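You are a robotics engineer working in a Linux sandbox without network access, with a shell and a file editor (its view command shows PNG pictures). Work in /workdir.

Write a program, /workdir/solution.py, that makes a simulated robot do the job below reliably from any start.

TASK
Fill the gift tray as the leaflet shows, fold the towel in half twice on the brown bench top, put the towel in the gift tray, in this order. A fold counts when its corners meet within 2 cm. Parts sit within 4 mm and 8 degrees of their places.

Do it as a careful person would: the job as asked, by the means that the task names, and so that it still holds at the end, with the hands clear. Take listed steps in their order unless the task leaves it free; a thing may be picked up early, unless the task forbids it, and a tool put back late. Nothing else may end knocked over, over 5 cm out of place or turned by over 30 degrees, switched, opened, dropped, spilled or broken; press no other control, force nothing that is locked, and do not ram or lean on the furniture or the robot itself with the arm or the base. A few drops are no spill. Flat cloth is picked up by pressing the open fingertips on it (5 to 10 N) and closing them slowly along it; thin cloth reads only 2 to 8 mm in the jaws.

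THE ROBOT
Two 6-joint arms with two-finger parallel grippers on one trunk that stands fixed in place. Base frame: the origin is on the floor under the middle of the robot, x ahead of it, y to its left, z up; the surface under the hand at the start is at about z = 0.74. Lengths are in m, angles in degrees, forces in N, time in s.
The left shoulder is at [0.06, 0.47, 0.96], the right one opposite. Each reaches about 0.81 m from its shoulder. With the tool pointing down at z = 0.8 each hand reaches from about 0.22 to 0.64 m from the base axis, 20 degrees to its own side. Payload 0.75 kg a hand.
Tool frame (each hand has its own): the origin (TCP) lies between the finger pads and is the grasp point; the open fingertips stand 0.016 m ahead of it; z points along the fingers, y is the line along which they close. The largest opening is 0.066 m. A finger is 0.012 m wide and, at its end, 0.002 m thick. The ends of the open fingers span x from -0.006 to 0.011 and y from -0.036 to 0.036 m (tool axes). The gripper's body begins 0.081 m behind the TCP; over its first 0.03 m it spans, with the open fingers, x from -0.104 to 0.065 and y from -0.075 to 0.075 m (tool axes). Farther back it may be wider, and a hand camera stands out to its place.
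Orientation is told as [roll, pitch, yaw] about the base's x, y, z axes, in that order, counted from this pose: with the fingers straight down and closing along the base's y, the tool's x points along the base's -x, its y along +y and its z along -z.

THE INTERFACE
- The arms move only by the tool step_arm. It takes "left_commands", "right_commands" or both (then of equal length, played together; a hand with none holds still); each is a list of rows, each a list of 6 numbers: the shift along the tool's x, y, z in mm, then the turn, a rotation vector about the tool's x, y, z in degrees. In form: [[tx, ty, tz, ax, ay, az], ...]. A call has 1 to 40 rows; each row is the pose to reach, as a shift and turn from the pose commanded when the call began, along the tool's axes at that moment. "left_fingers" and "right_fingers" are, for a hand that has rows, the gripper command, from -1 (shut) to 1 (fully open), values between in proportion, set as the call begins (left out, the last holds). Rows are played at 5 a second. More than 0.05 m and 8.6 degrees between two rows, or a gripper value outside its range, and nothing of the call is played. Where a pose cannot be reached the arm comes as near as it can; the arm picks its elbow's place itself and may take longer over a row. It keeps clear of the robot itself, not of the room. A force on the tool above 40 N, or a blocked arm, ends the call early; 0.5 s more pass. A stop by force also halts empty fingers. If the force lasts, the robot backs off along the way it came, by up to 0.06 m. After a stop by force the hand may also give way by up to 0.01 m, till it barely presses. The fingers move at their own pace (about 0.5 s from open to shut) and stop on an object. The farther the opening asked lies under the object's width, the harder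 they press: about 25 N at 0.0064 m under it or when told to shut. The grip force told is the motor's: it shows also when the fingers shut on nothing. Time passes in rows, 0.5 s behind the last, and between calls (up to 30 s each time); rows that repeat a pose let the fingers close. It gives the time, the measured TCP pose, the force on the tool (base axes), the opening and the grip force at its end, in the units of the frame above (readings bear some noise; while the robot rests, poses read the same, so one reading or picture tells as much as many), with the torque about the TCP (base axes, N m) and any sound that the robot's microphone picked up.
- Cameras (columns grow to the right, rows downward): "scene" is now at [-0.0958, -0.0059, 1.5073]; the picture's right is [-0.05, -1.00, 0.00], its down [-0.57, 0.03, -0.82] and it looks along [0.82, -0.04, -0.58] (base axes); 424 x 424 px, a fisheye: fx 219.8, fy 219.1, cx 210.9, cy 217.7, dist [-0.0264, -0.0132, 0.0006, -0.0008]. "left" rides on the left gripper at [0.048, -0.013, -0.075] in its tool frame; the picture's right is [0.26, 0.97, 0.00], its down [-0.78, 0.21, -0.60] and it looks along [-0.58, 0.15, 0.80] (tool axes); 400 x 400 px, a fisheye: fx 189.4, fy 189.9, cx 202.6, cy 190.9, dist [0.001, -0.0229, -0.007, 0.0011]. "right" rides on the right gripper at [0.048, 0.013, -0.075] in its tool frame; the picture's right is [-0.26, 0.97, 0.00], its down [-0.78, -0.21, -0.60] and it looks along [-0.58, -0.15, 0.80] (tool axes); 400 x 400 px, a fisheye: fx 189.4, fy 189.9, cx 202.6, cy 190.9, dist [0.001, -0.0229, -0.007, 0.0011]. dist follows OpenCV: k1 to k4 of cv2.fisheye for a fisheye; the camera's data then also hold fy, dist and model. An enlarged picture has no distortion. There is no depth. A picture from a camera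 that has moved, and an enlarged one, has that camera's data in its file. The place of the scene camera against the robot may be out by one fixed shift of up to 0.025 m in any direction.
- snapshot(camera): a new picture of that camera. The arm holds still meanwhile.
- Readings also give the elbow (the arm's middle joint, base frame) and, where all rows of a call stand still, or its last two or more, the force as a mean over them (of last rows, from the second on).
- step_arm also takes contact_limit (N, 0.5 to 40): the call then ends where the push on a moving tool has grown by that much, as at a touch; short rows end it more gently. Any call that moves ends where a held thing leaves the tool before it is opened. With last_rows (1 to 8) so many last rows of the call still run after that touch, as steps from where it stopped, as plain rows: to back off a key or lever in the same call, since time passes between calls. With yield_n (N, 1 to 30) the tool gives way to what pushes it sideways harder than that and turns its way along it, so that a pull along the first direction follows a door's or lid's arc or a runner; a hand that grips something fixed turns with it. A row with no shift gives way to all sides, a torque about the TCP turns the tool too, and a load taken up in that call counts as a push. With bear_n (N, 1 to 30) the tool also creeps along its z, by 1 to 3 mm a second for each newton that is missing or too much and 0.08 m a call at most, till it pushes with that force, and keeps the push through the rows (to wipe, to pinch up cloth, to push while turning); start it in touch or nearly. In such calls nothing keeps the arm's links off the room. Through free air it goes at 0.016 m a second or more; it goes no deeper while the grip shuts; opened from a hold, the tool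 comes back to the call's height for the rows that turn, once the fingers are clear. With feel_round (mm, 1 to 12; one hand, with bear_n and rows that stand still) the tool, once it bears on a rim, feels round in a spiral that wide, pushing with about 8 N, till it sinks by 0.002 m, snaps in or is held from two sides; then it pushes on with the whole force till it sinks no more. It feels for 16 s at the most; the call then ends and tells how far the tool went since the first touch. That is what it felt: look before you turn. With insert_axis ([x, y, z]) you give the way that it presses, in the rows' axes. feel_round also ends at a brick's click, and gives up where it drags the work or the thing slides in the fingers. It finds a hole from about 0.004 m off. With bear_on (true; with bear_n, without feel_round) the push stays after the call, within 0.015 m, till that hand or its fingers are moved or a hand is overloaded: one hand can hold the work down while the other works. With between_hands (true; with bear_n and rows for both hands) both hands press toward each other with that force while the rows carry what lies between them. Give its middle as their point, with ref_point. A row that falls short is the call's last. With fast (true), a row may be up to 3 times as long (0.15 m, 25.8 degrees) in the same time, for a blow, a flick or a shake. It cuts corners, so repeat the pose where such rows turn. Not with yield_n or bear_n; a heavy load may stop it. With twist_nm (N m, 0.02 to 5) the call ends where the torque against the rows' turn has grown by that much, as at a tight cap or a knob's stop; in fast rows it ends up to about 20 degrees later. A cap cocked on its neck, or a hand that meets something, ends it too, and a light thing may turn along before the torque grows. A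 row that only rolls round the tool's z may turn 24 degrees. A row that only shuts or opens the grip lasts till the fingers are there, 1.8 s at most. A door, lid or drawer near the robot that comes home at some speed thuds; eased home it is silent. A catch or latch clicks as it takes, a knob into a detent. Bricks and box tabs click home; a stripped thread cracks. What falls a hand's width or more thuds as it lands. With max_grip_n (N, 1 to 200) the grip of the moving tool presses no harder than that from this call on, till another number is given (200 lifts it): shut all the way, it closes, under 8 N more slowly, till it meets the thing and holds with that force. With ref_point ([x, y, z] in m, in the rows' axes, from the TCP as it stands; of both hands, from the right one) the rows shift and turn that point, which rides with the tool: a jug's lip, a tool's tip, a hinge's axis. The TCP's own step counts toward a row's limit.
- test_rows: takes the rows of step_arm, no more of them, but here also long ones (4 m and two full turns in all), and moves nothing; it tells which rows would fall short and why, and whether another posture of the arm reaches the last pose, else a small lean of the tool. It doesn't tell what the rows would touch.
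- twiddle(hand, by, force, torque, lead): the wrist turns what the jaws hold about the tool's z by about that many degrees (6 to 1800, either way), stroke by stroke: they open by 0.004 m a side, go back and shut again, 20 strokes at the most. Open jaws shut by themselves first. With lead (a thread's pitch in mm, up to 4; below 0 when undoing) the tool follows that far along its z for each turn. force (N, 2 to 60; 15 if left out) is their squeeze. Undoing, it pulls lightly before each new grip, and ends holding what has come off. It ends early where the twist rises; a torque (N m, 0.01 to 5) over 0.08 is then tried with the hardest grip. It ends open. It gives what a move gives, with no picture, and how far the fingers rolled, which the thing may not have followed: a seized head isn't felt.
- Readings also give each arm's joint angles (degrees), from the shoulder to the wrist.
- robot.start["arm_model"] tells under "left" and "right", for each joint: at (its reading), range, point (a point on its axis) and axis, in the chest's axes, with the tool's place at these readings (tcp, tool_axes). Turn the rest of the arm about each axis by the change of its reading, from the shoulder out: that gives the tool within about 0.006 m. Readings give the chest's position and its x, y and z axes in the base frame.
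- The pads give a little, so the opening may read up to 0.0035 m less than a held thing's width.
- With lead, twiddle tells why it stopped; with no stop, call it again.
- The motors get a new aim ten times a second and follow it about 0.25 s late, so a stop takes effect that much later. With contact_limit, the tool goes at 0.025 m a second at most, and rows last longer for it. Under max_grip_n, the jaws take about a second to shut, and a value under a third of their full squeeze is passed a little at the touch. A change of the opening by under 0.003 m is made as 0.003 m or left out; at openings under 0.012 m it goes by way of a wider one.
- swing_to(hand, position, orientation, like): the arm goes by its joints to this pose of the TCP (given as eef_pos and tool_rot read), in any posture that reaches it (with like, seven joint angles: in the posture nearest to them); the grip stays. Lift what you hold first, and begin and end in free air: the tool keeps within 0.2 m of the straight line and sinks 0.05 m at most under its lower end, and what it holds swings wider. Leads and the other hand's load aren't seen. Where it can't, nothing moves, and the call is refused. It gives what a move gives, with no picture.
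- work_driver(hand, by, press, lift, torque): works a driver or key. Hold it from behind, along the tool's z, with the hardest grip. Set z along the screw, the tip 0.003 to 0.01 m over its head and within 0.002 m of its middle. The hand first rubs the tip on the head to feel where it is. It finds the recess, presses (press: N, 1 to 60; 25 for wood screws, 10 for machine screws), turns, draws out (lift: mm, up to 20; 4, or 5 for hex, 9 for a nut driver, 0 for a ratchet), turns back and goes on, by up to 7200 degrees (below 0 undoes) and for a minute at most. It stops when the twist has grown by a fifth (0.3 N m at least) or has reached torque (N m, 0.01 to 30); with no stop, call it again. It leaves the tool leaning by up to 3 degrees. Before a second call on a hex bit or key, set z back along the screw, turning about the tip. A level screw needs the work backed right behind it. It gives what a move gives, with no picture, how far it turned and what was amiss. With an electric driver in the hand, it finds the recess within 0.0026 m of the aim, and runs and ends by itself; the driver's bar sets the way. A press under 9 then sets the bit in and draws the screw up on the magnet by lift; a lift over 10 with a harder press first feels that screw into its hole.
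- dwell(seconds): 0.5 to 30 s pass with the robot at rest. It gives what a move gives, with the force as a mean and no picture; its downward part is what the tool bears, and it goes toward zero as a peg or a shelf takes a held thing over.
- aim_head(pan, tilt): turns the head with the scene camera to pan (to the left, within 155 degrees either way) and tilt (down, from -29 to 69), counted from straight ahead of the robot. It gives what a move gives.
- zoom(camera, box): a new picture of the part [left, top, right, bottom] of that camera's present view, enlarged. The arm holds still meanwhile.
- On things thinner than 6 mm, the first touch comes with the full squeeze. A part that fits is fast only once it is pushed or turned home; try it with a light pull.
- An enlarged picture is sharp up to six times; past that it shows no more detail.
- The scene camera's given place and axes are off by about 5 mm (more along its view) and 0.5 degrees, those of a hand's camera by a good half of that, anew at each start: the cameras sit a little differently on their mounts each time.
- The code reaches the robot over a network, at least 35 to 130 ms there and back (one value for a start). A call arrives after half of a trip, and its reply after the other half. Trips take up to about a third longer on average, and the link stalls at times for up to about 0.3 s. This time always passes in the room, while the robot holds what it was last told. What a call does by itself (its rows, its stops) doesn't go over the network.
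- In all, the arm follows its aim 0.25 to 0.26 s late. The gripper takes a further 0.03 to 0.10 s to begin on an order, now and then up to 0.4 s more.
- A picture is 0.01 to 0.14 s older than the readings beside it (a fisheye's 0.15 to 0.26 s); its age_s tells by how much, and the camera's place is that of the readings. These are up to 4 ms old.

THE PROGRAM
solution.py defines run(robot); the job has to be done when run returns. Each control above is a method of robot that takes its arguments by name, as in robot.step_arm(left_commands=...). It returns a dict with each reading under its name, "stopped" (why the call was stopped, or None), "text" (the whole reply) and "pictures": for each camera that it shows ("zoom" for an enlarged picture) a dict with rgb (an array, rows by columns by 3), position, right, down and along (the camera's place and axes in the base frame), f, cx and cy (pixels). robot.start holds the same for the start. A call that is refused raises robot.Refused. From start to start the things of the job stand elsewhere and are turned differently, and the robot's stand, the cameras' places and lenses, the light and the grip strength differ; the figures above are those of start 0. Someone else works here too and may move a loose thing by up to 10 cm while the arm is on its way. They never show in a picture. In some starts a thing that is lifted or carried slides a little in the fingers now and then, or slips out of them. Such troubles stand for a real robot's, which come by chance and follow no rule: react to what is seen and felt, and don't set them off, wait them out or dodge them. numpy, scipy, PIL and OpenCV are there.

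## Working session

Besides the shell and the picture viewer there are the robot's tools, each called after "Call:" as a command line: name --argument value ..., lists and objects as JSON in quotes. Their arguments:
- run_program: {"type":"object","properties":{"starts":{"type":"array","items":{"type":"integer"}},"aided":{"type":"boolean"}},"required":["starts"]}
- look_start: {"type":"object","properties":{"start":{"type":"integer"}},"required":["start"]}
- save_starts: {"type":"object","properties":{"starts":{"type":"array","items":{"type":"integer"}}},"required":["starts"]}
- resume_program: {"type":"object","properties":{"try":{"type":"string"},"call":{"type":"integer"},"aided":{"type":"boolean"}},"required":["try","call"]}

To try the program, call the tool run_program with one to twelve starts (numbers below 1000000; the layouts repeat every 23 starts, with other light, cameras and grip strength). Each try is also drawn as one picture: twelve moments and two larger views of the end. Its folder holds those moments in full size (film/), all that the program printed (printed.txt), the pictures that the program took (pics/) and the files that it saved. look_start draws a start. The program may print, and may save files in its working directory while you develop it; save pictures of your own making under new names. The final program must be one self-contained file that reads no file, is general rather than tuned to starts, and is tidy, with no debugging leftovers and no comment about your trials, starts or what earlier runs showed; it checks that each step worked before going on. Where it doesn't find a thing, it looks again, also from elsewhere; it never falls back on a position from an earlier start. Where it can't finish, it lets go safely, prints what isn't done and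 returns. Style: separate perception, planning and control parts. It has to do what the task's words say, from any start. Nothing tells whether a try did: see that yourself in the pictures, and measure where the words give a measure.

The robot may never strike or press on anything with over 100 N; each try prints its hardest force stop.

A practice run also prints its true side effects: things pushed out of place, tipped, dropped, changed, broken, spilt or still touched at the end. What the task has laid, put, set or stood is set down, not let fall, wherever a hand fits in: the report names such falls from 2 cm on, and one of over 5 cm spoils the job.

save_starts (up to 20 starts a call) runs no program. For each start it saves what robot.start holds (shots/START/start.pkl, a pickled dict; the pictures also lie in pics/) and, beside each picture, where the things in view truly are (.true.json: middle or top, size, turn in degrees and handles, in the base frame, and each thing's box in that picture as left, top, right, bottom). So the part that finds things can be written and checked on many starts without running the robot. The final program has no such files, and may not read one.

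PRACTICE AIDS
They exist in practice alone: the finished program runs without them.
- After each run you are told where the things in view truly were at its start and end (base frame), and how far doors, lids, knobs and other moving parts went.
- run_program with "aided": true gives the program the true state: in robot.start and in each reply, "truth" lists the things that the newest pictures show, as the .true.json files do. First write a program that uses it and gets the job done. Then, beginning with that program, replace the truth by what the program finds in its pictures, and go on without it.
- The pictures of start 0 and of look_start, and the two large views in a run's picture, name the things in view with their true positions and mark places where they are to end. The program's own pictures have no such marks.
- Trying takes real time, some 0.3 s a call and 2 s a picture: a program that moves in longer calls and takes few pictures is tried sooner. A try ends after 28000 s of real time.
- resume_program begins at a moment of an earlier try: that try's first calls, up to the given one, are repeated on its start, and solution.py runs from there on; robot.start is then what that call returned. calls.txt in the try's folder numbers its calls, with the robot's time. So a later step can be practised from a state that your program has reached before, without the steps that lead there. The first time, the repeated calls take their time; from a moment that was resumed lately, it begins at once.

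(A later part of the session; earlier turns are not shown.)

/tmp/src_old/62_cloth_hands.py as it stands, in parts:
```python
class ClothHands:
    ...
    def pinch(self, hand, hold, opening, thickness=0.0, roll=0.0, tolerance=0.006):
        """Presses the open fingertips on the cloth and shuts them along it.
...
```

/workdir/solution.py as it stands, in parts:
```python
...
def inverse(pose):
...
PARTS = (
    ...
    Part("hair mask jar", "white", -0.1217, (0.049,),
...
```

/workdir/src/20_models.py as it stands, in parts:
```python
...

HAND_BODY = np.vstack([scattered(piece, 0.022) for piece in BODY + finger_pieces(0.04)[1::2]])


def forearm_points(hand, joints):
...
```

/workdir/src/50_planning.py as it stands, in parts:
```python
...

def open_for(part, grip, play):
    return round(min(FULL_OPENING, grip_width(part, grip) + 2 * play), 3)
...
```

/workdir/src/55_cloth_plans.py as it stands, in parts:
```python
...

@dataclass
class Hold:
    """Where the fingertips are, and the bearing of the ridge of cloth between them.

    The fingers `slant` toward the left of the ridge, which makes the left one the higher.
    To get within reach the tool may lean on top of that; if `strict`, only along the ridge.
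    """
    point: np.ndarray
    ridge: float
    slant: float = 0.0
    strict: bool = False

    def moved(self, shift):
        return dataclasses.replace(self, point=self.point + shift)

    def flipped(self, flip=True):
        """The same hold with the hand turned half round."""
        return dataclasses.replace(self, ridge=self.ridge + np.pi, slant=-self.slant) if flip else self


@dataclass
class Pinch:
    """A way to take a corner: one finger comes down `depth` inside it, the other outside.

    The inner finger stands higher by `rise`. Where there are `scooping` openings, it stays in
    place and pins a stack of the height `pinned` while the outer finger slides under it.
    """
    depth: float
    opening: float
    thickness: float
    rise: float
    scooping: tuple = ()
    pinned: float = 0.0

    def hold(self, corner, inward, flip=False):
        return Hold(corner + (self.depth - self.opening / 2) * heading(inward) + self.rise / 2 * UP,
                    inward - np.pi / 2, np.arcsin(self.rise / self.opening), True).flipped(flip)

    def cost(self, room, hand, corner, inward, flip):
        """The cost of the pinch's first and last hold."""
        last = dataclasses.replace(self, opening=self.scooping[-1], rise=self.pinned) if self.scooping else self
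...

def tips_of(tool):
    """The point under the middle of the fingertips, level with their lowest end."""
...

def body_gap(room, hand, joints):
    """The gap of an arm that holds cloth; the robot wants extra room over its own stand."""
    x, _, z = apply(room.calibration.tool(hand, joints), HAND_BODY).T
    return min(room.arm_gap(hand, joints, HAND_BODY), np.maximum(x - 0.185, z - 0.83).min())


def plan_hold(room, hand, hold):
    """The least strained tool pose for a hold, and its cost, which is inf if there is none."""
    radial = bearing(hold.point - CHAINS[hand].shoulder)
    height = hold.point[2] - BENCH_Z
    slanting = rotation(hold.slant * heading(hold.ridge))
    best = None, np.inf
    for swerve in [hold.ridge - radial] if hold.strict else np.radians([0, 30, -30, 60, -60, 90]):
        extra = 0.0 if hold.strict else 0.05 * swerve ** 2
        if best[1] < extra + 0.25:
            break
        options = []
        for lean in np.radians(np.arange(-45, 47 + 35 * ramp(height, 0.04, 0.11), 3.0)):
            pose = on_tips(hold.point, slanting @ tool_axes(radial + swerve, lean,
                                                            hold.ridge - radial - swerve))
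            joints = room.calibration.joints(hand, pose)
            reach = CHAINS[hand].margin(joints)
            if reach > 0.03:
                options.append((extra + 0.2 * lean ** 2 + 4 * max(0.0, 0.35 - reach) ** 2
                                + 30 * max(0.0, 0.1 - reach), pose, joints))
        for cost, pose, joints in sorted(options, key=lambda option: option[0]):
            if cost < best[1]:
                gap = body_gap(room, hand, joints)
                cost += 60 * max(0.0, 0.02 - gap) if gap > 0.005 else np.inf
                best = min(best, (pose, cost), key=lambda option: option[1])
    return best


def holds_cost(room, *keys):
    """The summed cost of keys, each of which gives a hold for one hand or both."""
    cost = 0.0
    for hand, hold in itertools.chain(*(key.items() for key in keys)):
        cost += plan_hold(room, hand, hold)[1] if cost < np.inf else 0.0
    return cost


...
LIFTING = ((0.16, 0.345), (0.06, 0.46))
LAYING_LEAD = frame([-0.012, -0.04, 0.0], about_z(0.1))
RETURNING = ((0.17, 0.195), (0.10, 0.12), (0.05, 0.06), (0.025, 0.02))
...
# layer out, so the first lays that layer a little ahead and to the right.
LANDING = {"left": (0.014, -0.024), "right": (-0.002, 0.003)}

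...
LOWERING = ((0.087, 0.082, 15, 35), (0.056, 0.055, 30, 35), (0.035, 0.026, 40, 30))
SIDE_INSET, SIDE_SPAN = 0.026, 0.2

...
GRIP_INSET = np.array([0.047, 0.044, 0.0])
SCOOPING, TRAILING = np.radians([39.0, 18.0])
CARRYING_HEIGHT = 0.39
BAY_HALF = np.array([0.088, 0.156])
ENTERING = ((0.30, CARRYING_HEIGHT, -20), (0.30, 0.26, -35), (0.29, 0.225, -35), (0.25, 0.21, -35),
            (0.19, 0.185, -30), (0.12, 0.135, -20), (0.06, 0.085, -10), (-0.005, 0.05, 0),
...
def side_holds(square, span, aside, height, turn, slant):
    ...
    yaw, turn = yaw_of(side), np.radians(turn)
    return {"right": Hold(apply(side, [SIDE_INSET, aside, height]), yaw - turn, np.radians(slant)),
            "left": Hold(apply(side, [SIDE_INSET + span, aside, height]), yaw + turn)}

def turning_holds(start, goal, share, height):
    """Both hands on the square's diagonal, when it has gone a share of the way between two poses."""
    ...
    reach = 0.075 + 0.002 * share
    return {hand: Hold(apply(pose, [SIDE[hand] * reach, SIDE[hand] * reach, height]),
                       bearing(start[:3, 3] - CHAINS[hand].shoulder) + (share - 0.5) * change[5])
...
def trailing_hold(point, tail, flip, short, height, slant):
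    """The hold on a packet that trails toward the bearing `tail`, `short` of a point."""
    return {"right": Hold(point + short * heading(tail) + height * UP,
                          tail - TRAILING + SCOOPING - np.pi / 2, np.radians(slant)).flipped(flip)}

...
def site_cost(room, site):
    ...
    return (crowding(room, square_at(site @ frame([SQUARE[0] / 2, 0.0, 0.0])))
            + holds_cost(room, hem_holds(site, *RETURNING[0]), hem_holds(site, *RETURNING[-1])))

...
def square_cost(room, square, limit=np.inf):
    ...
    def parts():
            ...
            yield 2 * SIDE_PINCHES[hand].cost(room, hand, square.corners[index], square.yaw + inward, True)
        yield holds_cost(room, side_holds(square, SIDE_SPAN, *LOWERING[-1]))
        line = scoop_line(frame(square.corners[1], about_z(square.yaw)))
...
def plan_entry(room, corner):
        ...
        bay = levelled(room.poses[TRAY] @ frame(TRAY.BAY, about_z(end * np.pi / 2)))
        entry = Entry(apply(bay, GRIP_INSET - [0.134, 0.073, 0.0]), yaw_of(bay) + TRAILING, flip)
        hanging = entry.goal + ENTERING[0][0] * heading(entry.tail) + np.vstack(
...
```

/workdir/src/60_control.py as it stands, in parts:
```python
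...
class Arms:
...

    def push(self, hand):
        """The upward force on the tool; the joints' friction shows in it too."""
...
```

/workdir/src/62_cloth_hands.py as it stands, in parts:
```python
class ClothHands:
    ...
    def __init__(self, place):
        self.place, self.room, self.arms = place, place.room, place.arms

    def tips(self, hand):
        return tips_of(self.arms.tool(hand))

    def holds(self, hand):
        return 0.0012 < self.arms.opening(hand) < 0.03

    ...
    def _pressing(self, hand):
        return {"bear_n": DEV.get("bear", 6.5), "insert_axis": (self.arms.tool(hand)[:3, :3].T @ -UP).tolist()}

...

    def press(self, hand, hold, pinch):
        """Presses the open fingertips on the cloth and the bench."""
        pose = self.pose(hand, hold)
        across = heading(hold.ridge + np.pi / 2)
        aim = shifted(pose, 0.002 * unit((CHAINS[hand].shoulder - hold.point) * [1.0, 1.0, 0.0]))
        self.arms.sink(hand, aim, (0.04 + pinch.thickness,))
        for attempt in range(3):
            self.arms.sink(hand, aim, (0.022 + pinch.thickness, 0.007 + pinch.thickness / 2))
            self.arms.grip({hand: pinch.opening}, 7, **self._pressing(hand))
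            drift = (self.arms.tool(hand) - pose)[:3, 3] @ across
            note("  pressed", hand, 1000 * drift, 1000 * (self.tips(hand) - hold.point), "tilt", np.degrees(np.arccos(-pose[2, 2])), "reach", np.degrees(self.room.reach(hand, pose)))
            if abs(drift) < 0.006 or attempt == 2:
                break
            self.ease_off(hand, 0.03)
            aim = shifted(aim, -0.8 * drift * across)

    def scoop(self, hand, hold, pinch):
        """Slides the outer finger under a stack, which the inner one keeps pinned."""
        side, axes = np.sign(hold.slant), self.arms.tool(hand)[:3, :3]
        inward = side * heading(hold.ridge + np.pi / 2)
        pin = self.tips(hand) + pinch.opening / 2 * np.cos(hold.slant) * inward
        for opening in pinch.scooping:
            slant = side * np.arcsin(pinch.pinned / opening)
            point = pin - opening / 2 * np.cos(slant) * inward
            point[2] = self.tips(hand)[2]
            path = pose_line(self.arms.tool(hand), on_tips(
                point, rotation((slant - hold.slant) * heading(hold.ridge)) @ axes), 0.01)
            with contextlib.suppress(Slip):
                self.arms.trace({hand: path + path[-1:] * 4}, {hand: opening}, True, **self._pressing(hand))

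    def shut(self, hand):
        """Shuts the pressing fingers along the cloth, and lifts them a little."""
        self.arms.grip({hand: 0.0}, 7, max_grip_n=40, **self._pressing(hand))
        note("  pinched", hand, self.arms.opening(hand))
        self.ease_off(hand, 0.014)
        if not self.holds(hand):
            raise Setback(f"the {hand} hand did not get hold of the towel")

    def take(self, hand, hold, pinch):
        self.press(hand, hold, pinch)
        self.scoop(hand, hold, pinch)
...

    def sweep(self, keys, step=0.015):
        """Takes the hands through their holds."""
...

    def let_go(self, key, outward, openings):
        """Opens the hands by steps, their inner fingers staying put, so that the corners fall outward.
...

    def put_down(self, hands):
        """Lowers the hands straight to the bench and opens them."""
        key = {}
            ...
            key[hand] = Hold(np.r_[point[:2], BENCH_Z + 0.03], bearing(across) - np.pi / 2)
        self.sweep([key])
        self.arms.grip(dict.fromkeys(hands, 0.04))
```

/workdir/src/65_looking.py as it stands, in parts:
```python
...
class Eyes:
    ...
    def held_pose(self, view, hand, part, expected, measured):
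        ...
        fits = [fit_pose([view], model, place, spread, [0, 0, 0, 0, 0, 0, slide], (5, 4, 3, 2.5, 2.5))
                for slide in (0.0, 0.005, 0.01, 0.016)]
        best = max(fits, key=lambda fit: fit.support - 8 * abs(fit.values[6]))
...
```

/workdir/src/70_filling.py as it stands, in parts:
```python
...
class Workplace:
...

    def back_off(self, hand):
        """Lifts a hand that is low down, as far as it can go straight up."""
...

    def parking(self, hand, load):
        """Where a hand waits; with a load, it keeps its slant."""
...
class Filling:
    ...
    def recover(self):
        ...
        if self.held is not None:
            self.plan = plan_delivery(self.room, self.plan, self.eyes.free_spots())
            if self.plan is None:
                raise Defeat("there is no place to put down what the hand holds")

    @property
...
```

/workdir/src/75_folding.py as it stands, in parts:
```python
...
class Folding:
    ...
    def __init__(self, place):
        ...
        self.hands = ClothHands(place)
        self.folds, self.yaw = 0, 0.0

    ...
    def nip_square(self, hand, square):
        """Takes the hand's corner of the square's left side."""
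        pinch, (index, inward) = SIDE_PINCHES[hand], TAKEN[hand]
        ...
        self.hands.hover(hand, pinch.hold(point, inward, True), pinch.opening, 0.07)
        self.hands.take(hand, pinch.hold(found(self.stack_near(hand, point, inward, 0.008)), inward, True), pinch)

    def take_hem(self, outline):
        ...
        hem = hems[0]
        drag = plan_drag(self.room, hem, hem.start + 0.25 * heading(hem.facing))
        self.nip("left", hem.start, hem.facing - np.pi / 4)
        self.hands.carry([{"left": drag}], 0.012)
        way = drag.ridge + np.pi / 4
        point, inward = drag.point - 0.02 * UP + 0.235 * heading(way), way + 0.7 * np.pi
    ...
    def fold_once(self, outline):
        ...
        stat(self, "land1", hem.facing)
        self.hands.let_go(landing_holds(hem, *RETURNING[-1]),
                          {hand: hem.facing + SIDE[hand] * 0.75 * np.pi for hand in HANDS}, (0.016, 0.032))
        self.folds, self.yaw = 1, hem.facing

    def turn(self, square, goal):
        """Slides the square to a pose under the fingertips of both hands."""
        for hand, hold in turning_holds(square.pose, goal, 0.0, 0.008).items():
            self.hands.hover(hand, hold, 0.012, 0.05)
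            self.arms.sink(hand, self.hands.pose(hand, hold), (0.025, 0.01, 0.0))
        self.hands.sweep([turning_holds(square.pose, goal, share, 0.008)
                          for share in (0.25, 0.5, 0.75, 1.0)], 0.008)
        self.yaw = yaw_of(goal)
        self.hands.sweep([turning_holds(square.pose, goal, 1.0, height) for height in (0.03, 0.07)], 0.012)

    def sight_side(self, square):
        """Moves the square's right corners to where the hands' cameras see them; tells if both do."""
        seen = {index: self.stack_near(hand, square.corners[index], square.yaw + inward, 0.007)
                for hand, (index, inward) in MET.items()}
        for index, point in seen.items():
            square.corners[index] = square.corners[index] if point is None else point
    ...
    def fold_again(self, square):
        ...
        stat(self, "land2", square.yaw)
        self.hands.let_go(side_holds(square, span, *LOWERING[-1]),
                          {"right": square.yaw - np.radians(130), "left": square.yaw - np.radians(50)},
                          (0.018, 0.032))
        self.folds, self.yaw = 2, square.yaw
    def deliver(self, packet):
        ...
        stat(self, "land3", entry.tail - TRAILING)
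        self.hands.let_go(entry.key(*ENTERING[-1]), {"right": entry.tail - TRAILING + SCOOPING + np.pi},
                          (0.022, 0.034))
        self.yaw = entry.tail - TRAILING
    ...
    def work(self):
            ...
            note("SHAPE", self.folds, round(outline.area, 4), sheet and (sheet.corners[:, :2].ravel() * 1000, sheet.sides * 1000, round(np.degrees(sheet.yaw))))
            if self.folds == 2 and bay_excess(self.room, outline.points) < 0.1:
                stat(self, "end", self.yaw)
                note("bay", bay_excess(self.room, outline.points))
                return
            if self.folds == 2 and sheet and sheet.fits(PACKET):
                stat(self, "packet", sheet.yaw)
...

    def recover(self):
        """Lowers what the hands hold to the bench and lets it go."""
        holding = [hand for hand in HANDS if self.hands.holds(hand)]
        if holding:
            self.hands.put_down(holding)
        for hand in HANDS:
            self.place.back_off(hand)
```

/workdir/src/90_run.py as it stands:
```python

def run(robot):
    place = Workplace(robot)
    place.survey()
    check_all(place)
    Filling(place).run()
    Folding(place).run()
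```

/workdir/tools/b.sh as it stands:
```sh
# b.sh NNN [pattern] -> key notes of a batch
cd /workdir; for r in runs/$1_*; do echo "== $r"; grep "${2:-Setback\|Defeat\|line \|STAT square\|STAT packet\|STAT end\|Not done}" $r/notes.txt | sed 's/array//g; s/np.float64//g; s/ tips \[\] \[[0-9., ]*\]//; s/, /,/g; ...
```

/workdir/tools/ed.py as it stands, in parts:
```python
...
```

```bash
cd /workdir && cp -r src src_bak_ctx10 && cat > /tmp/e1.py <<'EOF'
exec(open('/workdir/tools/ed.py').read())
P='55_cloth_plans.py'
span(P,'@dataclass\nclass Hold:','def tips_of(tool):','''@dataclass
class Hold:
    """Where the fingertips are, and the bearing of the ridge of cloth between them.

    The inner finger is on the ridge's left, and is the higher one if the fingers `slant`.
    To get within reach the tool may lean on top of that; if `strict`, only along the ridge.
    With `flip` the hand is turned half round.
    """
    point: np.ndarray
    ridge: float
    slant: float = 0.0
    strict: bool = False
    flip: bool = False

    @property
    def inward(self):
        return heading(self.ridge + np.pi / 2)

    def moved(self, shift):
        return dataclasses.replace(self, point=self.point + shift)

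    def opened(self, width):
        """The hold once the jaws have opened by `width` while the inner finger stayed put."""
        return self.moved(-width / 2 * self.inward)


@dataclass
class Pinch:
    """A way to take a corner: one finger comes down `depth` inside it, the other outside.

    The inner finger stands higher by `rise`. Where there are `scooping` openings, it stays in
    place and pins a stack of the height `pinned` while the outer finger slides in. Jaws that
    shut to less than `least` do not have all the layers.
    """
    depth: float
    opening: float
    thickness: float
    rise: float
    least: float = 0.0012
    scooping: tuple = ()
    pinned: float = 0.0

    def hold(self, corner, inward, flip=False):
        return Hold(corner + (self.depth - self.opening / 2) * heading(inward) + self.rise / 2 * UP,
                    inward - np.pi / 2, np.arcsin(self.rise / self.opening), True, flip)

    def cost(self, room, hand, corner, inward, flip):
        """The cost of the pinch's first and last hold."""
        last = dataclasses.replace(self, opening=self.scooping[-1], rise=self.pinned) if self.scooping else self
        return holds_cost(room, *({hand: pinch.hold(corner, inward, flip)} for pinch in (self, last))) / 2


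ONE_LAYER = Pinch(depth=0.034, opening=0.046, thickness=0.0, rise=0.0032)
CREASE = Pinch(depth=0.040, opening=0.054, thickness=0.006, rise=0.0038)
TWO_LAYERS = Pinch(depth=0.060, opening=0.066, thickness=0.006, rise=0.007, least=0.0041,
                   scooping=(0.05, 0.034, 0.018), pinned=0.005)
FOUR_LAYERS = Pinch(depth=0.057, opening=0.066, thickness=0.008, rise=0.0135, least=0.0077,
                    scooping=(0.05, 0.036, 0.022), pinned=0.0105)
RELEASE_OPENINGS = (0.018, 0.033)


''')
span(P,'def body_gap(room, hand, joints):','def holds_cost(room','''def body_gap(room, hand, joints):
    """The gap of an arm that holds cloth; the robot wants extra room over its own stand."""
    tool = room.calibration.tool(hand, joints)
    x, _, z = apply(tool, HAND_BODY).T
    return min(room.arm_gap(hand, joints, HAND_BODY), np.maximum(x - 0.185, z - 0.83).min(),
               room.thing_gap(apply(tool, FINGER_ENDS), [TRAY]))


def plan_hold(room, hand, hold):
    """The least strained tool pose for a hold, and its cost, which is inf if there is none."""
    radial = bearing(hold.point - CHAINS[hand].shoulder)
    height = hold.point[2] - BENCH_Z
    ridge = hold.ridge + np.pi * hold.flip - radial
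    slanting = rotation(hold.slant * heading(hold.ridge))
    best = None, np.inf
    for swerve in [ridge] if hold.strict else np.radians([0, 30, -30, 60, -60, 90]):
        extra = 0.0 if hold.strict else 0.05 * swerve ** 2
        if best[1] < extra + 0.25:
            break
        options = []
        for lean in np.radians(np.arange(-45, 47 + 35 * ramp(height, 0.04, 0.11), 3.0)):
            pose = on_tips(hold.point, slanting @ tool_axes(radial + swerve, lean, ridge - swerve))
            joints = room.calibration.joints(hand, pose)
            reach = CHAINS[hand].margin(joints)
            if reach > 0.03:
                options.append((extra + 0.2 * lean ** 2 + 4 * max(0.0, 0.35 - reach) ** 2
                                + 30 * max(0.0, 0.1 - reach), pose, joints))
        for cost, pose, joints in sorted(options, key=lambda option: option[0]):
            if cost < best[1]:
                gap = body_gap(room, hand, joints)
                cost += 60 * max(0.0, 0.022 - gap) if gap > 0.005 else np.inf
                best = min(best, (pose, cost), key=lambda option: option[1])
    return best


def released(key):
    return {hand: hold.opened(RELEASE_OPENINGS[-1]) for hand, hold in key.items()}


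''')
sub('20_models.py','''finger_pieces(0.04)[1::2]])
''','''finger_pieces(0.04)[1::2]])
FINGER_ENDS = np.vstack([scattered(piece, 0.015) for piece in finger_pieces(0.04)[::2]])
''')
sub(P,'frame([-0.012, -0.04, 0.0], about_z(0.1))','frame([-0.005, -0.028, 0.0], about_z(0.07))')
sub(P,'LANDING = {"left": (0.014, -0.024), "right": (-0.002, 0.003)}','LANDING = {"left": (0.015, -0.020), "right": (-0.005, 0.008)}')
sub(P,'SIDE_INSET, SIDE_SPAN = 0.026, 0.2','SIDE_INSET, SIDE_SPAN, SCOOP_EXTRA = 0.028, 0.19, 0.007')
sub(P,'[SIDE_INSET, aside, height]','[SIDE_INSET, aside + SCOOP_EXTRA, height]')
sub(P,'''    return {"right": Hold(point + short * heading(tail) + height * UP,
                          tail - TRAILING + SCOOPING - np.pi / 2, np.radians(slant)).flipped(flip)}''','''    return {"right": Hold(point + short * heading(tail) + height * UP,
                          tail - TRAILING + SCOOPING - np.pi / 2, np.radians(slant), flip=flip)}''')
sub(P,'np.radians([39.0, 18.0])','np.radians([39.0, 14.0])')
sub(P,'holds_cost(room, hem_holds(site, *RETURNING[0]), hem_holds(site, *RETURNING[-1])))','''holds_cost(room, hem_holds(site, *RETURNING[0]), hem_holds(site, *RETURNING[-1]),
                         released(hem_holds(site, *RETURNING[-1]))))''')
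sub(P,'''        yield holds_cost(room, side_holds(square, SIDE_SPAN, *LOWERING[-1]))''','''        landing = side_holds(square, SIDE_SPAN, *LOWERING[-1])
        yield holds_cost(room, landing, released(landing)) / 2''')
H='62_cloth_hands.py'
sub(H,'''        self.place, self.room, self.arms = place, place.room, place.arms
''','''        self.place, self.room, self.arms = place, place.room, place.arms
        self.level = dict.fromkeys(HANDS, 0.0)
''')
sub(H,'''    def holds(self, hand):
        return 0.0012 < self.arms.opening(hand) < 0.03''','''    def holds(self, hand, pinch=ONE_LAYER):
        return pinch.least < self.arms.opening(hand) < 0.03''')
sub(H,'DEV.get("bear", 6.5)','6.5')
span(H,'    def press(self, hand, hold, pinch):','    def sweep(self','''    def press(self, hand, hold, pinch):
        """Presses the open fingertips on the cloth and the bench, and notes at what level that is."""
        pose = self.pose(hand, hold)
        aim = shifted(pose, 0.002 * unit((CHAINS[hand].shoulder - hold.point) * [1.0, 1.0, 0.0]))
        self.arms.sink(hand, aim, (0.04 + pinch.thickness,))
        for attempt in range(3):
            self.arms.sink(hand, aim, (0.022 + pinch.thickness, 0.007 + pinch.thickness / 2))
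            self.arms.grip({hand: pinch.opening}, 7, **self._pressing(hand))
            drift = (self.arms.tool(hand) - pose)[:3, 3] @ hold.inward
            note("  pressed", hand, 1000 * drift, 1000 * (self.tips(hand) - hold.point), "tilt", np.degrees(np.arccos(-pose[2, 2])), "reach", np.degrees(self.room.reach(hand, pose)))
            if abs(drift) < 0.006 or attempt == 2:
                break
            self.ease_off(hand, 0.03)
            aim = shifted(aim, -0.8 * drift * hold.inward)
        self.level[hand] = float(np.clip((self.arms.tool(hand) - pose)[2, 3], -0.005, 0.001))

    def scoop(self, hand, hold, pinch):
        """Slides the outer finger against a stack, which the inner one keeps pinned."""
        axes = self.arms.tool(hand)[:3, :3]
        pin = self.tips(hand) + pinch.opening / 2 * np.cos(hold.slant) * hold.inward
        for opening in pinch.scooping:
            slant = np.arcsin(pinch.pinned / opening)
            point = pin - opening / 2 * np.cos(slant) * hold.inward
            point[2] = self.tips(hand)[2]
            path = pose_line(self.arms.tool(hand), on_tips(
                point, rotation((slant - hold.slant) * heading(hold.ridge)) @ axes), 0.01)
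            with contextlib.suppress(Slip):
                self.arms.trace({hand: path + path[-1:] * 4}, {hand: opening}, True, **self._pressing(hand))

    def take(self, hand, hold, pinch):
        """Pinches up a corner. If not all its layers come along, it is let go again."""
        self.press(hand, hold, pinch)
        self.scoop(hand, hold, pinch)
        self.arms.grip({hand: 0.0}, 7, max_grip_n=40, **self._pressing(hand))
        note("  pinched", hand, self.arms.opening(hand))
        self.ease_off(hand, 0.014)
        if not self.holds(hand, pinch):
            self.let_go({hand: dataclasses.replace(hold, point=self.tips(hand), slant=0.0)})
            raise Setback(f"the {hand} hand did not get hold of the towel")

''')
span(H,'    def let_go(self, key','    def put_down(self','''    def let_go(self, key):
        """Opens the hands by steps, their inner fingers staying put, so that the corners fall outward."""
        shut = {hand: self.arms.opening(hand) for hand in key}
        for opening in RELEASE_OPENINGS:
            opened = {hand: hold.opened(opening - shut[hand]) for hand, hold in key.items()}
            self.glide({hand: self.pose(hand, hold) for hand, hold in opened.items()}, 0.004,
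                       dict.fromkeys(key, opening))
        self.sweep([{hand: hold.moved(lift * UP) for hand, hold in opened.items()}
                    for lift in (0.025, 0.09)], 0.012)

''')
F='75_folding.py'
sub(F,'''        self.hands.let_go(landing_holds(hem, *RETURNING[-1]),
                          {hand: hem.facing + SIDE[hand] * 0.75 * np.pi for hand in HANDS}, (0.016, 0.032))''','''        self.hands.let_go(landing_holds(hem, *RETURNING[-1]))''')
sub(F,'''        self.hands.let_go(side_holds(square, span, *LOWERING[-1]),
                          {"right": square.yaw - np.radians(130), "left": square.yaw - np.radians(50)},
                          (0.018, 0.032))''','''        self.hands.let_go(side_holds(square, span, *LOWERING[-1]))''')
sub(F,'''self.hands.let_go(entry.key(*ENTERING[-1]), {"right": entry.tail - TRAILING + SCOOPING + np.pi},
                          (0.022, 0.034))''','''self.hands.let_go(entry.key(*ENTERING[-1]))''')
span(F,'    def turn(self, square, goal):','    def sight_side(','''    def turn(self, square, goal):
        """Slides the square to a pose under the fingertips of both hands, pressing harder each time."""
        def holds(share, lift):
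            return {hand: hold.moved((self.hands.level[hand] + lift) * UP) for hand, hold
                    in turning_holds(square.pose, goal, share).items()}

        height = max(0.0, 0.007 - 0.003 * self.turns)
        for hand, hold in holds(0.0, height).items():
            self.hands.hover(hand, hold, 0.012, 0.05)
            self.arms.sink(hand, self.hands.pose(hand, hold), (0.025, 0.01, 0.0))
        self.hands.sweep([holds(share, height) for share in (0.25, 0.5, 0.75, 1.0)], 0.008)
        self.turns, self.yaw = self.turns + 1, yaw_of(goal)
        self.hands.sweep([holds(1.0, lift) for lift in (0.03, 0.07)], 0.012)

''')
sub(F,'self.folds, self.yaw = 0, 0.0','self.folds, self.turns, self.yaw = 0, 0, 0.0')
sub(P,'def turning_holds(start, goal, share, height):','def turning_holds(start, goal, share):')
sub(P,'SIDE[hand] * reach, height]','SIDE[hand] * reach, 0.0]')
EOF
python3 /tmp/e1.py && grep -n "FINGER = " -A8 src/20_models.py && grep -n "def fold_again" -A50 src/75_folding.py
```

```text
62:FINGER = [np.array(piece) / 1000 for piece in (
63-    [(10, 0, 16), (-4, 0, 18), (10, 3, 16), (-4, 3, 18), (-27, 5, -55), (-27, 12, -55),
64-     (20, 4, -42), (22, 27, -42), (0, 28, -55)],
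65-    [(26, 5, -44), (28, 31, -42), (26, 5, -60), (28, 33, -60), (-27, 5, -55), (-27, 30, -55),
66-     (-14, 3, -74), (-14, 34, -74), (14, 3, -74), (14, 34, -74)])]
67-
68-
69-# The gripper's rail, its bracket and its camera.
70-BODY = [box_corners([-0.040, -0.077, -0.125], [0.040, 0.077, -0.078]),
160:    def fold_again(self, square):
161-        """Brings the square's left side over to its right side."""
162-        for hand in ("right", "left"):
163-            self.nip_square(hand, square)
164-        stat(self, "nipped", square.yaw)
165-        span = np.linalg.norm(self.hands.tips("left") - self.hands.tips("right")) + 0.002
166-        square = square.moved_to(square.pose @ frame([-0.005, 0.012, 0.0]))
167-        self.hands.carry([side_holds(square, span, *key) for key in RAISING], 0.012)
168-        square = square.moved_to(square.pose @ frame([0.018, -0.008, 0.0]))
169-        if not self.sight_side(square):
170-            square = square.moved_to(square.pose @ frame([0.0, -0.025, 0.0]))
171-            self.hands.carry([side_holds(square, span, *RAISING[-1])], 0.012)
172-            self.sight_side(square)
173-        stat(self, "raised", square.yaw)
174-        self.hands.carry([side_holds(square, span, *key) for key in LOWERING], 0.012)
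175-        stat(self, "land2", square.yaw)
176-        self.hands.let_go(side_holds(square, span, *LOWERING[-1]))
177-        self.folds, self.yaw = 2, square.yaw
178-
179-    def deliver(self, packet):
180-        """Takes the packet by its loose corners and pulls it into the tray over an end wall."""
181-        corner = frame(packet.corners[1], about_z(packet.yaw))
182-        self.eyes.find_tray()
183-        entry = plan_entry(self.room, corner)
184-        if entry is None:
185-            raise Setback("the right hand cannot take the towel into the tray")
186-        note("entry", entry.goal[:2] * 1000, np.degrees(entry.tail), entry.flip)
187-        self.hands.hover("right", FOUR_LAYERS.hold(*scoop_line(corner), entry.flip), FULL_OPENING, 0.08)
188-        corner[:3, 3] = found(self.stack_near("right", packet.corners[1], packet.yaw + np.pi / 4, 0.009))
189-        self.hands.take("right", FOUR_LAYERS.hold(*scoop_line(corner), entry.flip), FOUR_LAYERS)
190-        stat(self, "scooped", packet.yaw)
191-        start, tail = apply(corner, GRIP_INSET) - 0.05 * heading(packet.yaw + TRAILING), packet.yaw + TRAILING
192-        self.hands.carry([trailing_hold(start, tail, entry.flip, *key) for key in (
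193-            (0.055, 0.05, 25), (0.08, 0.14, 25), (0.10, 0.28, 15), (0.08, CARRYING_HEIGHT, 0))])
194-        self.arms.follow({"right": joint_line("right", self.arms.joints("right"), self.room.calibration.joints(
195-            "right", self.hands.pose("right", entry.key(*ENTERING[0])["right"])), 0.015)})
196-        self.hands.carry([entry.key(*key) for key in ENTERING[1:2]])
197-        stat(self, "carried", entry.tail - TRAILING)
198-        self.hands.carry([entry.key(*key) for key in ENTERING[2:]], 0.014)
199-        stat(self, "land3", entry.tail - TRAILING)
200-        self.hands.let_go(entry.key(*ENTERING[-1]))
201-        self.yaw = entry.tail - TRAILING
202-
203-    def run(self):
204-        persist(self.work, self.recover, 6)
205-
206-    def work(self):
207-        """Looks at the towel and takes the step that its shape calls for, till it lies in the tray."""
208-        for _ in range(10):
209-            self.place.park(*HANDS)
210-            outline = self.outline(height=0.004 + 0.005 * self.folds)
```

```bash
cd /workdir && grep -h "\] bay" runs/082_*/notes.txt | awk '{printf "%s ",$4}'; echo; python3 tools/multi.py 5 300 $(for s in 0 2 3 5 7 12 17 19 21; do echo 082_start$s:$(grep "STAT end" runs/082_start$s/notes.txt | sed 's/^\[\([0-9]*\).*/\1/'); done); grep -h "SHAPE 2" runs/082_*/notes.txt | sed 's/.*array(\[\([^]]*\)\]), \([-0-9]*\))/\1 \2/' | tr -s ' ' | paste -sd'|'
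```

```text
-0.0014 -0.0016 -0.0081 0.0511 0.0089 0.0116 -0.0036 0.0112 0.0126 
142.1, 244. , 137.9, 246.8 71|146.4, 239.5, 112.9, 259.9 87|140.7, 246.2, 137.2, 249.8 59|141.3, 244.1, 134.5, 255.7 -173|132. , 248.5, 143.1, 246.9 68|129.7, 259.2, 118.7, 220.2 106|158.3, 244.9, 134.6, 245.3 55|178.9, 251.3, 208.3, 212.6 179|135. , 246. , 135.1, 251.3 64|149. , 241. , 146.9, 266.6 -176|135.7, 250.5, 134.4, 248.8 75|133.9, 225.2, 137.3, 267.7 178|144.1, 260.1, 139.5, 260.7 59|118.6, 239.4, 142. , 225.3 103|164.5, 244.7, 134. , 251.5 59|139.4, 247. , 132. , 251.3 66|135.8, 240.1, 138. , 265.3 -180|141.8, 237.6, 135.3, 251.2 68|144.3, 245. , 131. , 259.6 -173
```

View /workdir/view/a.png

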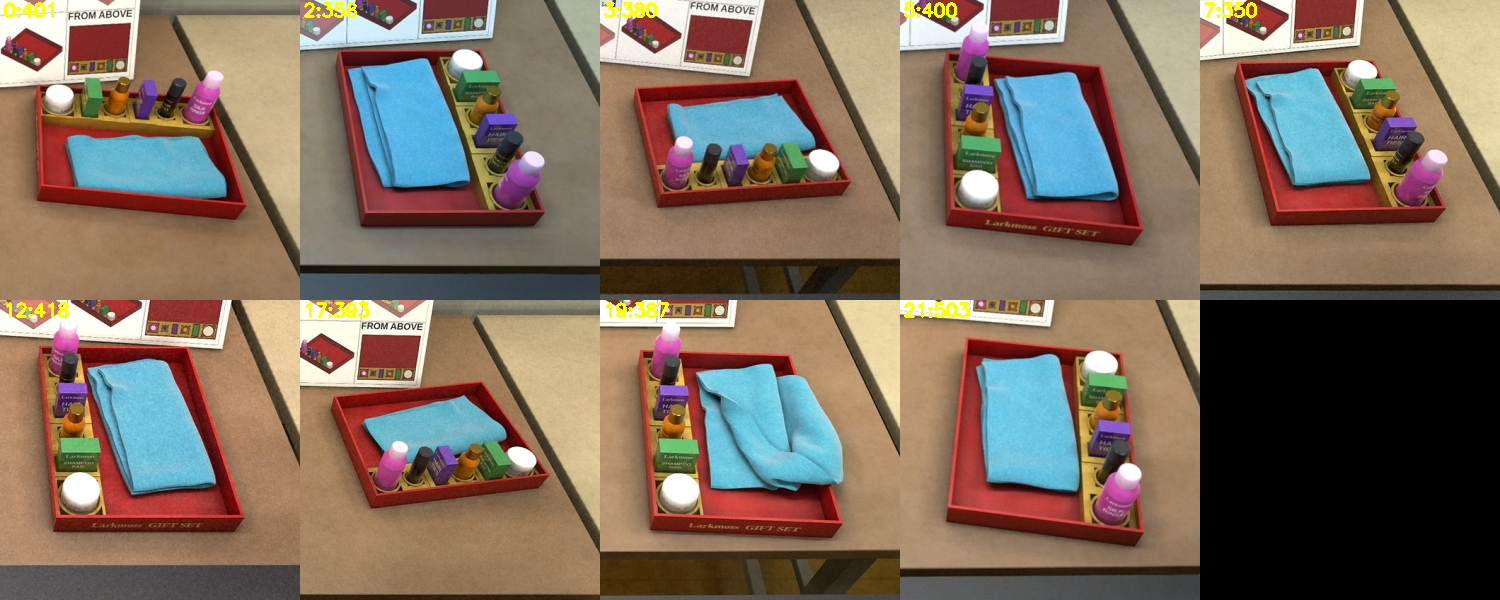

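```bash
cd /workdir && cat > /tmp/e2.py <<'EOF'
exec(open('/workdir/tools/ed.py').read())
P='55_cloth_plans.py'; H='62_cloth_hands.py'; F='75_folding.py'; G='70_filling.py'
sub(P,'GRIP_INSET - [0.134, 0.073, 0.0]','GRIP_INSET - [0.122, 0.073, 0.0]')
sub(P,'''CARRYING_HEIGHT = 0.39
''','''CARRYING_HEIGHT = 0.39
LEAVING = ((0.005, 0.05, 25), (0.03, 0.14, 25), (0.05, 0.28, 15), (0.03, CARRYING_HEIGHT, 0))
''')
sub('60_control.py','''    def push(self, hand):''','''    def squeezes(self, hand):
        return self.readings[f"{hand}_grasp_force"] > 3.0

    def push(self, hand):''')
sub(H,'return pinch.least < self.arms.opening(hand) < 0.03','return self.arms.squeezes(hand) and self.arms.opening(hand) > pinch.least')
span(H,'''        """Pinches up a corner. If''','    def sweep(self','''        """Pinches up a corner and returns the hold on it; unless all its layers came, it lets go."""
        self.press(hand, hold, pinch)
        self.scoop(hand, hold, pinch)
        self.arms.grip({hand: 0.0}, 7, max_grip_n=40, **self._pressing(hand))
        note("  pinched", hand, self.arms.opening(hand))
        self.ease_off(hand, 0.014)
        taken = dataclasses.replace(hold, point=self.tips(hand), slant=0.0)
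        if not self.holds(hand, pinch):
            self.let_go({hand: taken})
            raise Setback(f"the {hand} hand did not get hold of the towel")
        return taken

    def lift(self, taken, keys, pinch):
        """Carries what was taken through the keys, and back if the right hand loses a layer."""
        self.carry(keys, 0.012)
        if not self.holds("right", pinch):
            self.sweep([*keys[-2::-1], taken], 0.012)
            self.let_go(taken)
            raise Setback("a layer of the towel slipped from the fingers")

''')
sub(F,'''        """Takes the hand's corner of the square's left side."""''','''        """Takes the hand's corner of the square's left side. Returns the hold on it."""''')
sub(F,'''        self.hands.take(hand, pinch.hold(found(self.stack_near(hand, point, inward, 0.008)), inward, True), pinch)''','''        point = found(self.stack_near(hand, point, inward, 0.008))
        return self.hands.take(hand, pinch.hold(point, inward, True), pinch)''')
sub(F,'''        for hand in ("right", "left"):
            self.nip_square(hand, square)
''','''        taken = {hand: self.nip_square(hand, square) for hand in ("right", "left")}
''')
sub(F,'self.hands.carry([side_holds(square, span, *key) for key in RAISING], 0.012)','self.hands.lift(taken, [side_holds(square, span, *key) for key in RAISING], TWO_LAYERS)')
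span(F,'        self.hands.take("right", FOUR_LAYERS.hold(*scoop_line','        self.arms.follow({"right": joint_line','''        hold = self.hands.take("right", FOUR_LAYERS.hold(*scoop_line(corner), entry.flip), FOUR_LAYERS)
        stat(self, "scooped", packet.yaw)
        leaving = [trailing_hold(hold.point + (BENCH_Z - hold.point[2]) * UP, packet.yaw + TRAILING, entry.flip, *key)
                   for key in LEAVING]
        self.hands.lift({"right": hold}, leaving[:2], FOUR_LAYERS)
        self.hands.carry(leaving[2:])
''')
sub(F,'''        drag = plan_drag(self.room, hem, hem.start + 0.25 * heading(hem.facing))
''','''        drag = plan_drag(self.room, hem, hem.start + 0.25 * heading(hem.facing))
        if drag is None:
            raise Setback("the hands cannot take the towel's short edge between them")
''')
sub(F,'bay_excess(self.room, outline.points) < 0.1:','bay_excess(self.room, outline.points) < 0.03:')
sub(F,'''                note("bay", bay_excess(self.room, outline.points))
''','''                note("bay", bay_excess(self.room, outline.points))
                self.delivered = True
''')
sub(F,'self.folds, self.turns, self.yaw = 0, 0, 0.0','self.folds, self.turns, self.yaw, self.delivered = 0, 0, 0.0, False')
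span(F,'    def recover(self):',None,'''    def recover(self):
        """Lowers what the hands hold to the bench and lets it go."""
        holding = [hand for hand in HANDS if self.hands.holds(hand)]
        if holding:
            with contextlib.suppress(Setback):
                self.hands.put_down(holding)
            self.arms.grip(dict.fromkeys(holding, 0.04))
        self.place.back_off(*HANDS)

    def undone(self):
        steps = ["fold the towel in half", "fold the towel in half again"][self.folds:]
        return steps if self.delivered else [*steps, "put the towel in the gift tray"]
''')
sub(H,'''        """Lowers the hands straight to the bench and opens them."""''','''        """Lowers the hands straight to the bench."""''')
sub(H,'''        self.sweep([key])
        self.arms.grip(dict.fromkeys(hands, 0.04))''','''        self.sweep([key])''')
span(G,'    def back_off(self, hand):','    def parking(self','''    def back_off(self, *hands):
        """Lifts the hands that are low down, as far as they can go straight up."""
        for hand in hands:
            tool = self.arms.tool(hand)
            poses = (shifted(tool, lift * UP) for lift in np.arange(BENCH_Z + 0.2 - tool[2, 3], 0.01, -0.02))
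            pose = next((pose for pose in poses if self.room.reach(hand, pose) > 0.0), None)
            if pose is not None:
                with contextlib.suppress(Setback):
                    self.arms.line(hand, pose, 0.015)

''')
span(G,'''    def recover(self):
        """Backs off after''','        self.eyes.find_tray()','''    def recover(self):
        """Backs off after a setback and finds out where everything is now."""
        if self.plan:
            hand = self.plan.hand
            self.place.back_off(hand)
            self.follow_slip()
            self.place.travel(hand, self.place.parking(hand, self.load), load=self.load)
''')
sub(G,'''    @property
    def load(self):''','''    def follow_slip(self):
        """Finds out whether the part is still in the hand, and if it has slid, how far."""
        if self.held is None:
            return
        part, hand = self.plan.part, self.plan.hand
        self.held = slid(part, self.held, self.arms.opening(hand))
        if self.held is not None:
            with contextlib.suppress(Setback):
                self.measure_held(self.eyes.glance(hand), False)
            self.plan = dataclasses.replace(self.plan, grip=inverse(self.held))

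    def put_down(self):
        """Stands what the hand still holds at a free spot."""
        if self.held is not None:
            self.plan = dataclasses.replace(self.plan, final=False)
            self.plan = plan_delivery(self.room, self.plan, self.eyes.free_spots()) or self.plan
            self.stand()

    def undone(self):
        return [f"put the {part.name} in its pocket" for part in self.waiting]

    @property
    def load(self):''')
sub(G,'''            self.plan = plan_delivery(self.room, self.plan, self.eyes.free_spots())
            if self.plan is None:
                raise Defeat("there is no place to put down what the hand holds")''','''            plan = plan_delivery(self.room, self.plan, self.eyes.free_spots())
            if plan is None:
                raise Setback("there is no place to put down what the hand holds")
            self.plan = plan''')
sub('50_planning.py','''def open_for(part, grip, play):''','''def slid(part, held, opening):
    """The part's pose in the tool's frame, slid down just far enough to fit the opening; or None."""
    room_above = part.height + 0.016 - inverse(held)[2, 3]
    poses = (held @ frame(-slide * UP) for slide in np.arange(0.0, room_above, 0.002))
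    return next((pose for pose in poses if abs(grip_width(part, inverse(pose)) - opening) < 0.006), None)


def open_for(part, grip, play):''')
sub('65_looking.py','for slide in (0.0, 0.005, 0.01, 0.016)]','for slide in (0.0, 0.005, 0.01, 0.016, 0.022, 0.028)[:4 if measured else 6]]')
open('/workdir/src/90_run.py','w').write('''

def run(robot):
    place = Workplace(robot)
    filling, folding = Filling(place), Folding(place)
    try:
        persist(place.survey, lambda: place.back_off(*HANDS), 2)
        check_all(place)
        filling.run()
        folding.run()
    except Defeat as defeat:
        print(f"Giving up: {defeat}.")
        for step in (filling.put_down, folding.recover, lambda: place.park(*HANDS)):
            with contextlib.suppress(Setback):
                step()
    undone = filling.undone() + folding.undone()
    print(f"Not done: {'; '.join(undone)}." if undone else "The gift tray is filled, with the folded towel in it.")
''')
EOF
python3 /tmp/e2.py && sh build.sh && python3 -m pyflakes solution.py 2>/dev/null | cut -c1-150 | head; cat > /tmp/t3.py <<'EOF'
exec(open('/workdir/tools/dev.py').read())
R=Replay('082_start19'); R.at(355); room=R.place.room; room.bench_edge=0.285
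t=time.time(); s=plan_site(room); print(s[:2,3],np.degrees(yaw_of(s)),site_cost(room,s),time.time()-t)
print([round(site_cost(room,s@frame([0,y,0],about_z(0.12))),2) for y in (0,-0.02,-0.035,-0.05)])
g=plan_square(room); print(g[:2,3]*1000,np.degrees(yaw_of(g)),square_cost(room,square_at(g)),time.time()-t)
e=plan_entry(room,frame(square_at(g).corners[1],about_z(yaw_of(g)))); print(e,time.time()-t)
part=PARTS[5]; held=inverse(frame(0.077*UP,tool_axes(0.3,0.17))@frame(-GRIP_POINT))
for o in (0.0384,0.0256,0.0): h=slid(part,held,o); print(o,None if h is None else inverse(h)[2,3])
EOF
python3 /tmp/t3.py
```

```text
3063 solution.py
[0.3 0. ] 12.0 0.03982120554231766 0.23624277114868164
[np.float64(0.06), np.float64(0.05), np.float64(0.05), np.float64(0.42)]
[485.4 115.4] 58.00000000000001 0.5004589266407519 4.3778932094573975
Entry(goal=array([ 0.5, -0.3,  0.7]), tail=np.float64(3.3359989101565626), flip=False) 4.547734260559082
0.0384 0.08144988611483925
0.0256 0.10544988611483924
0.0 None
```

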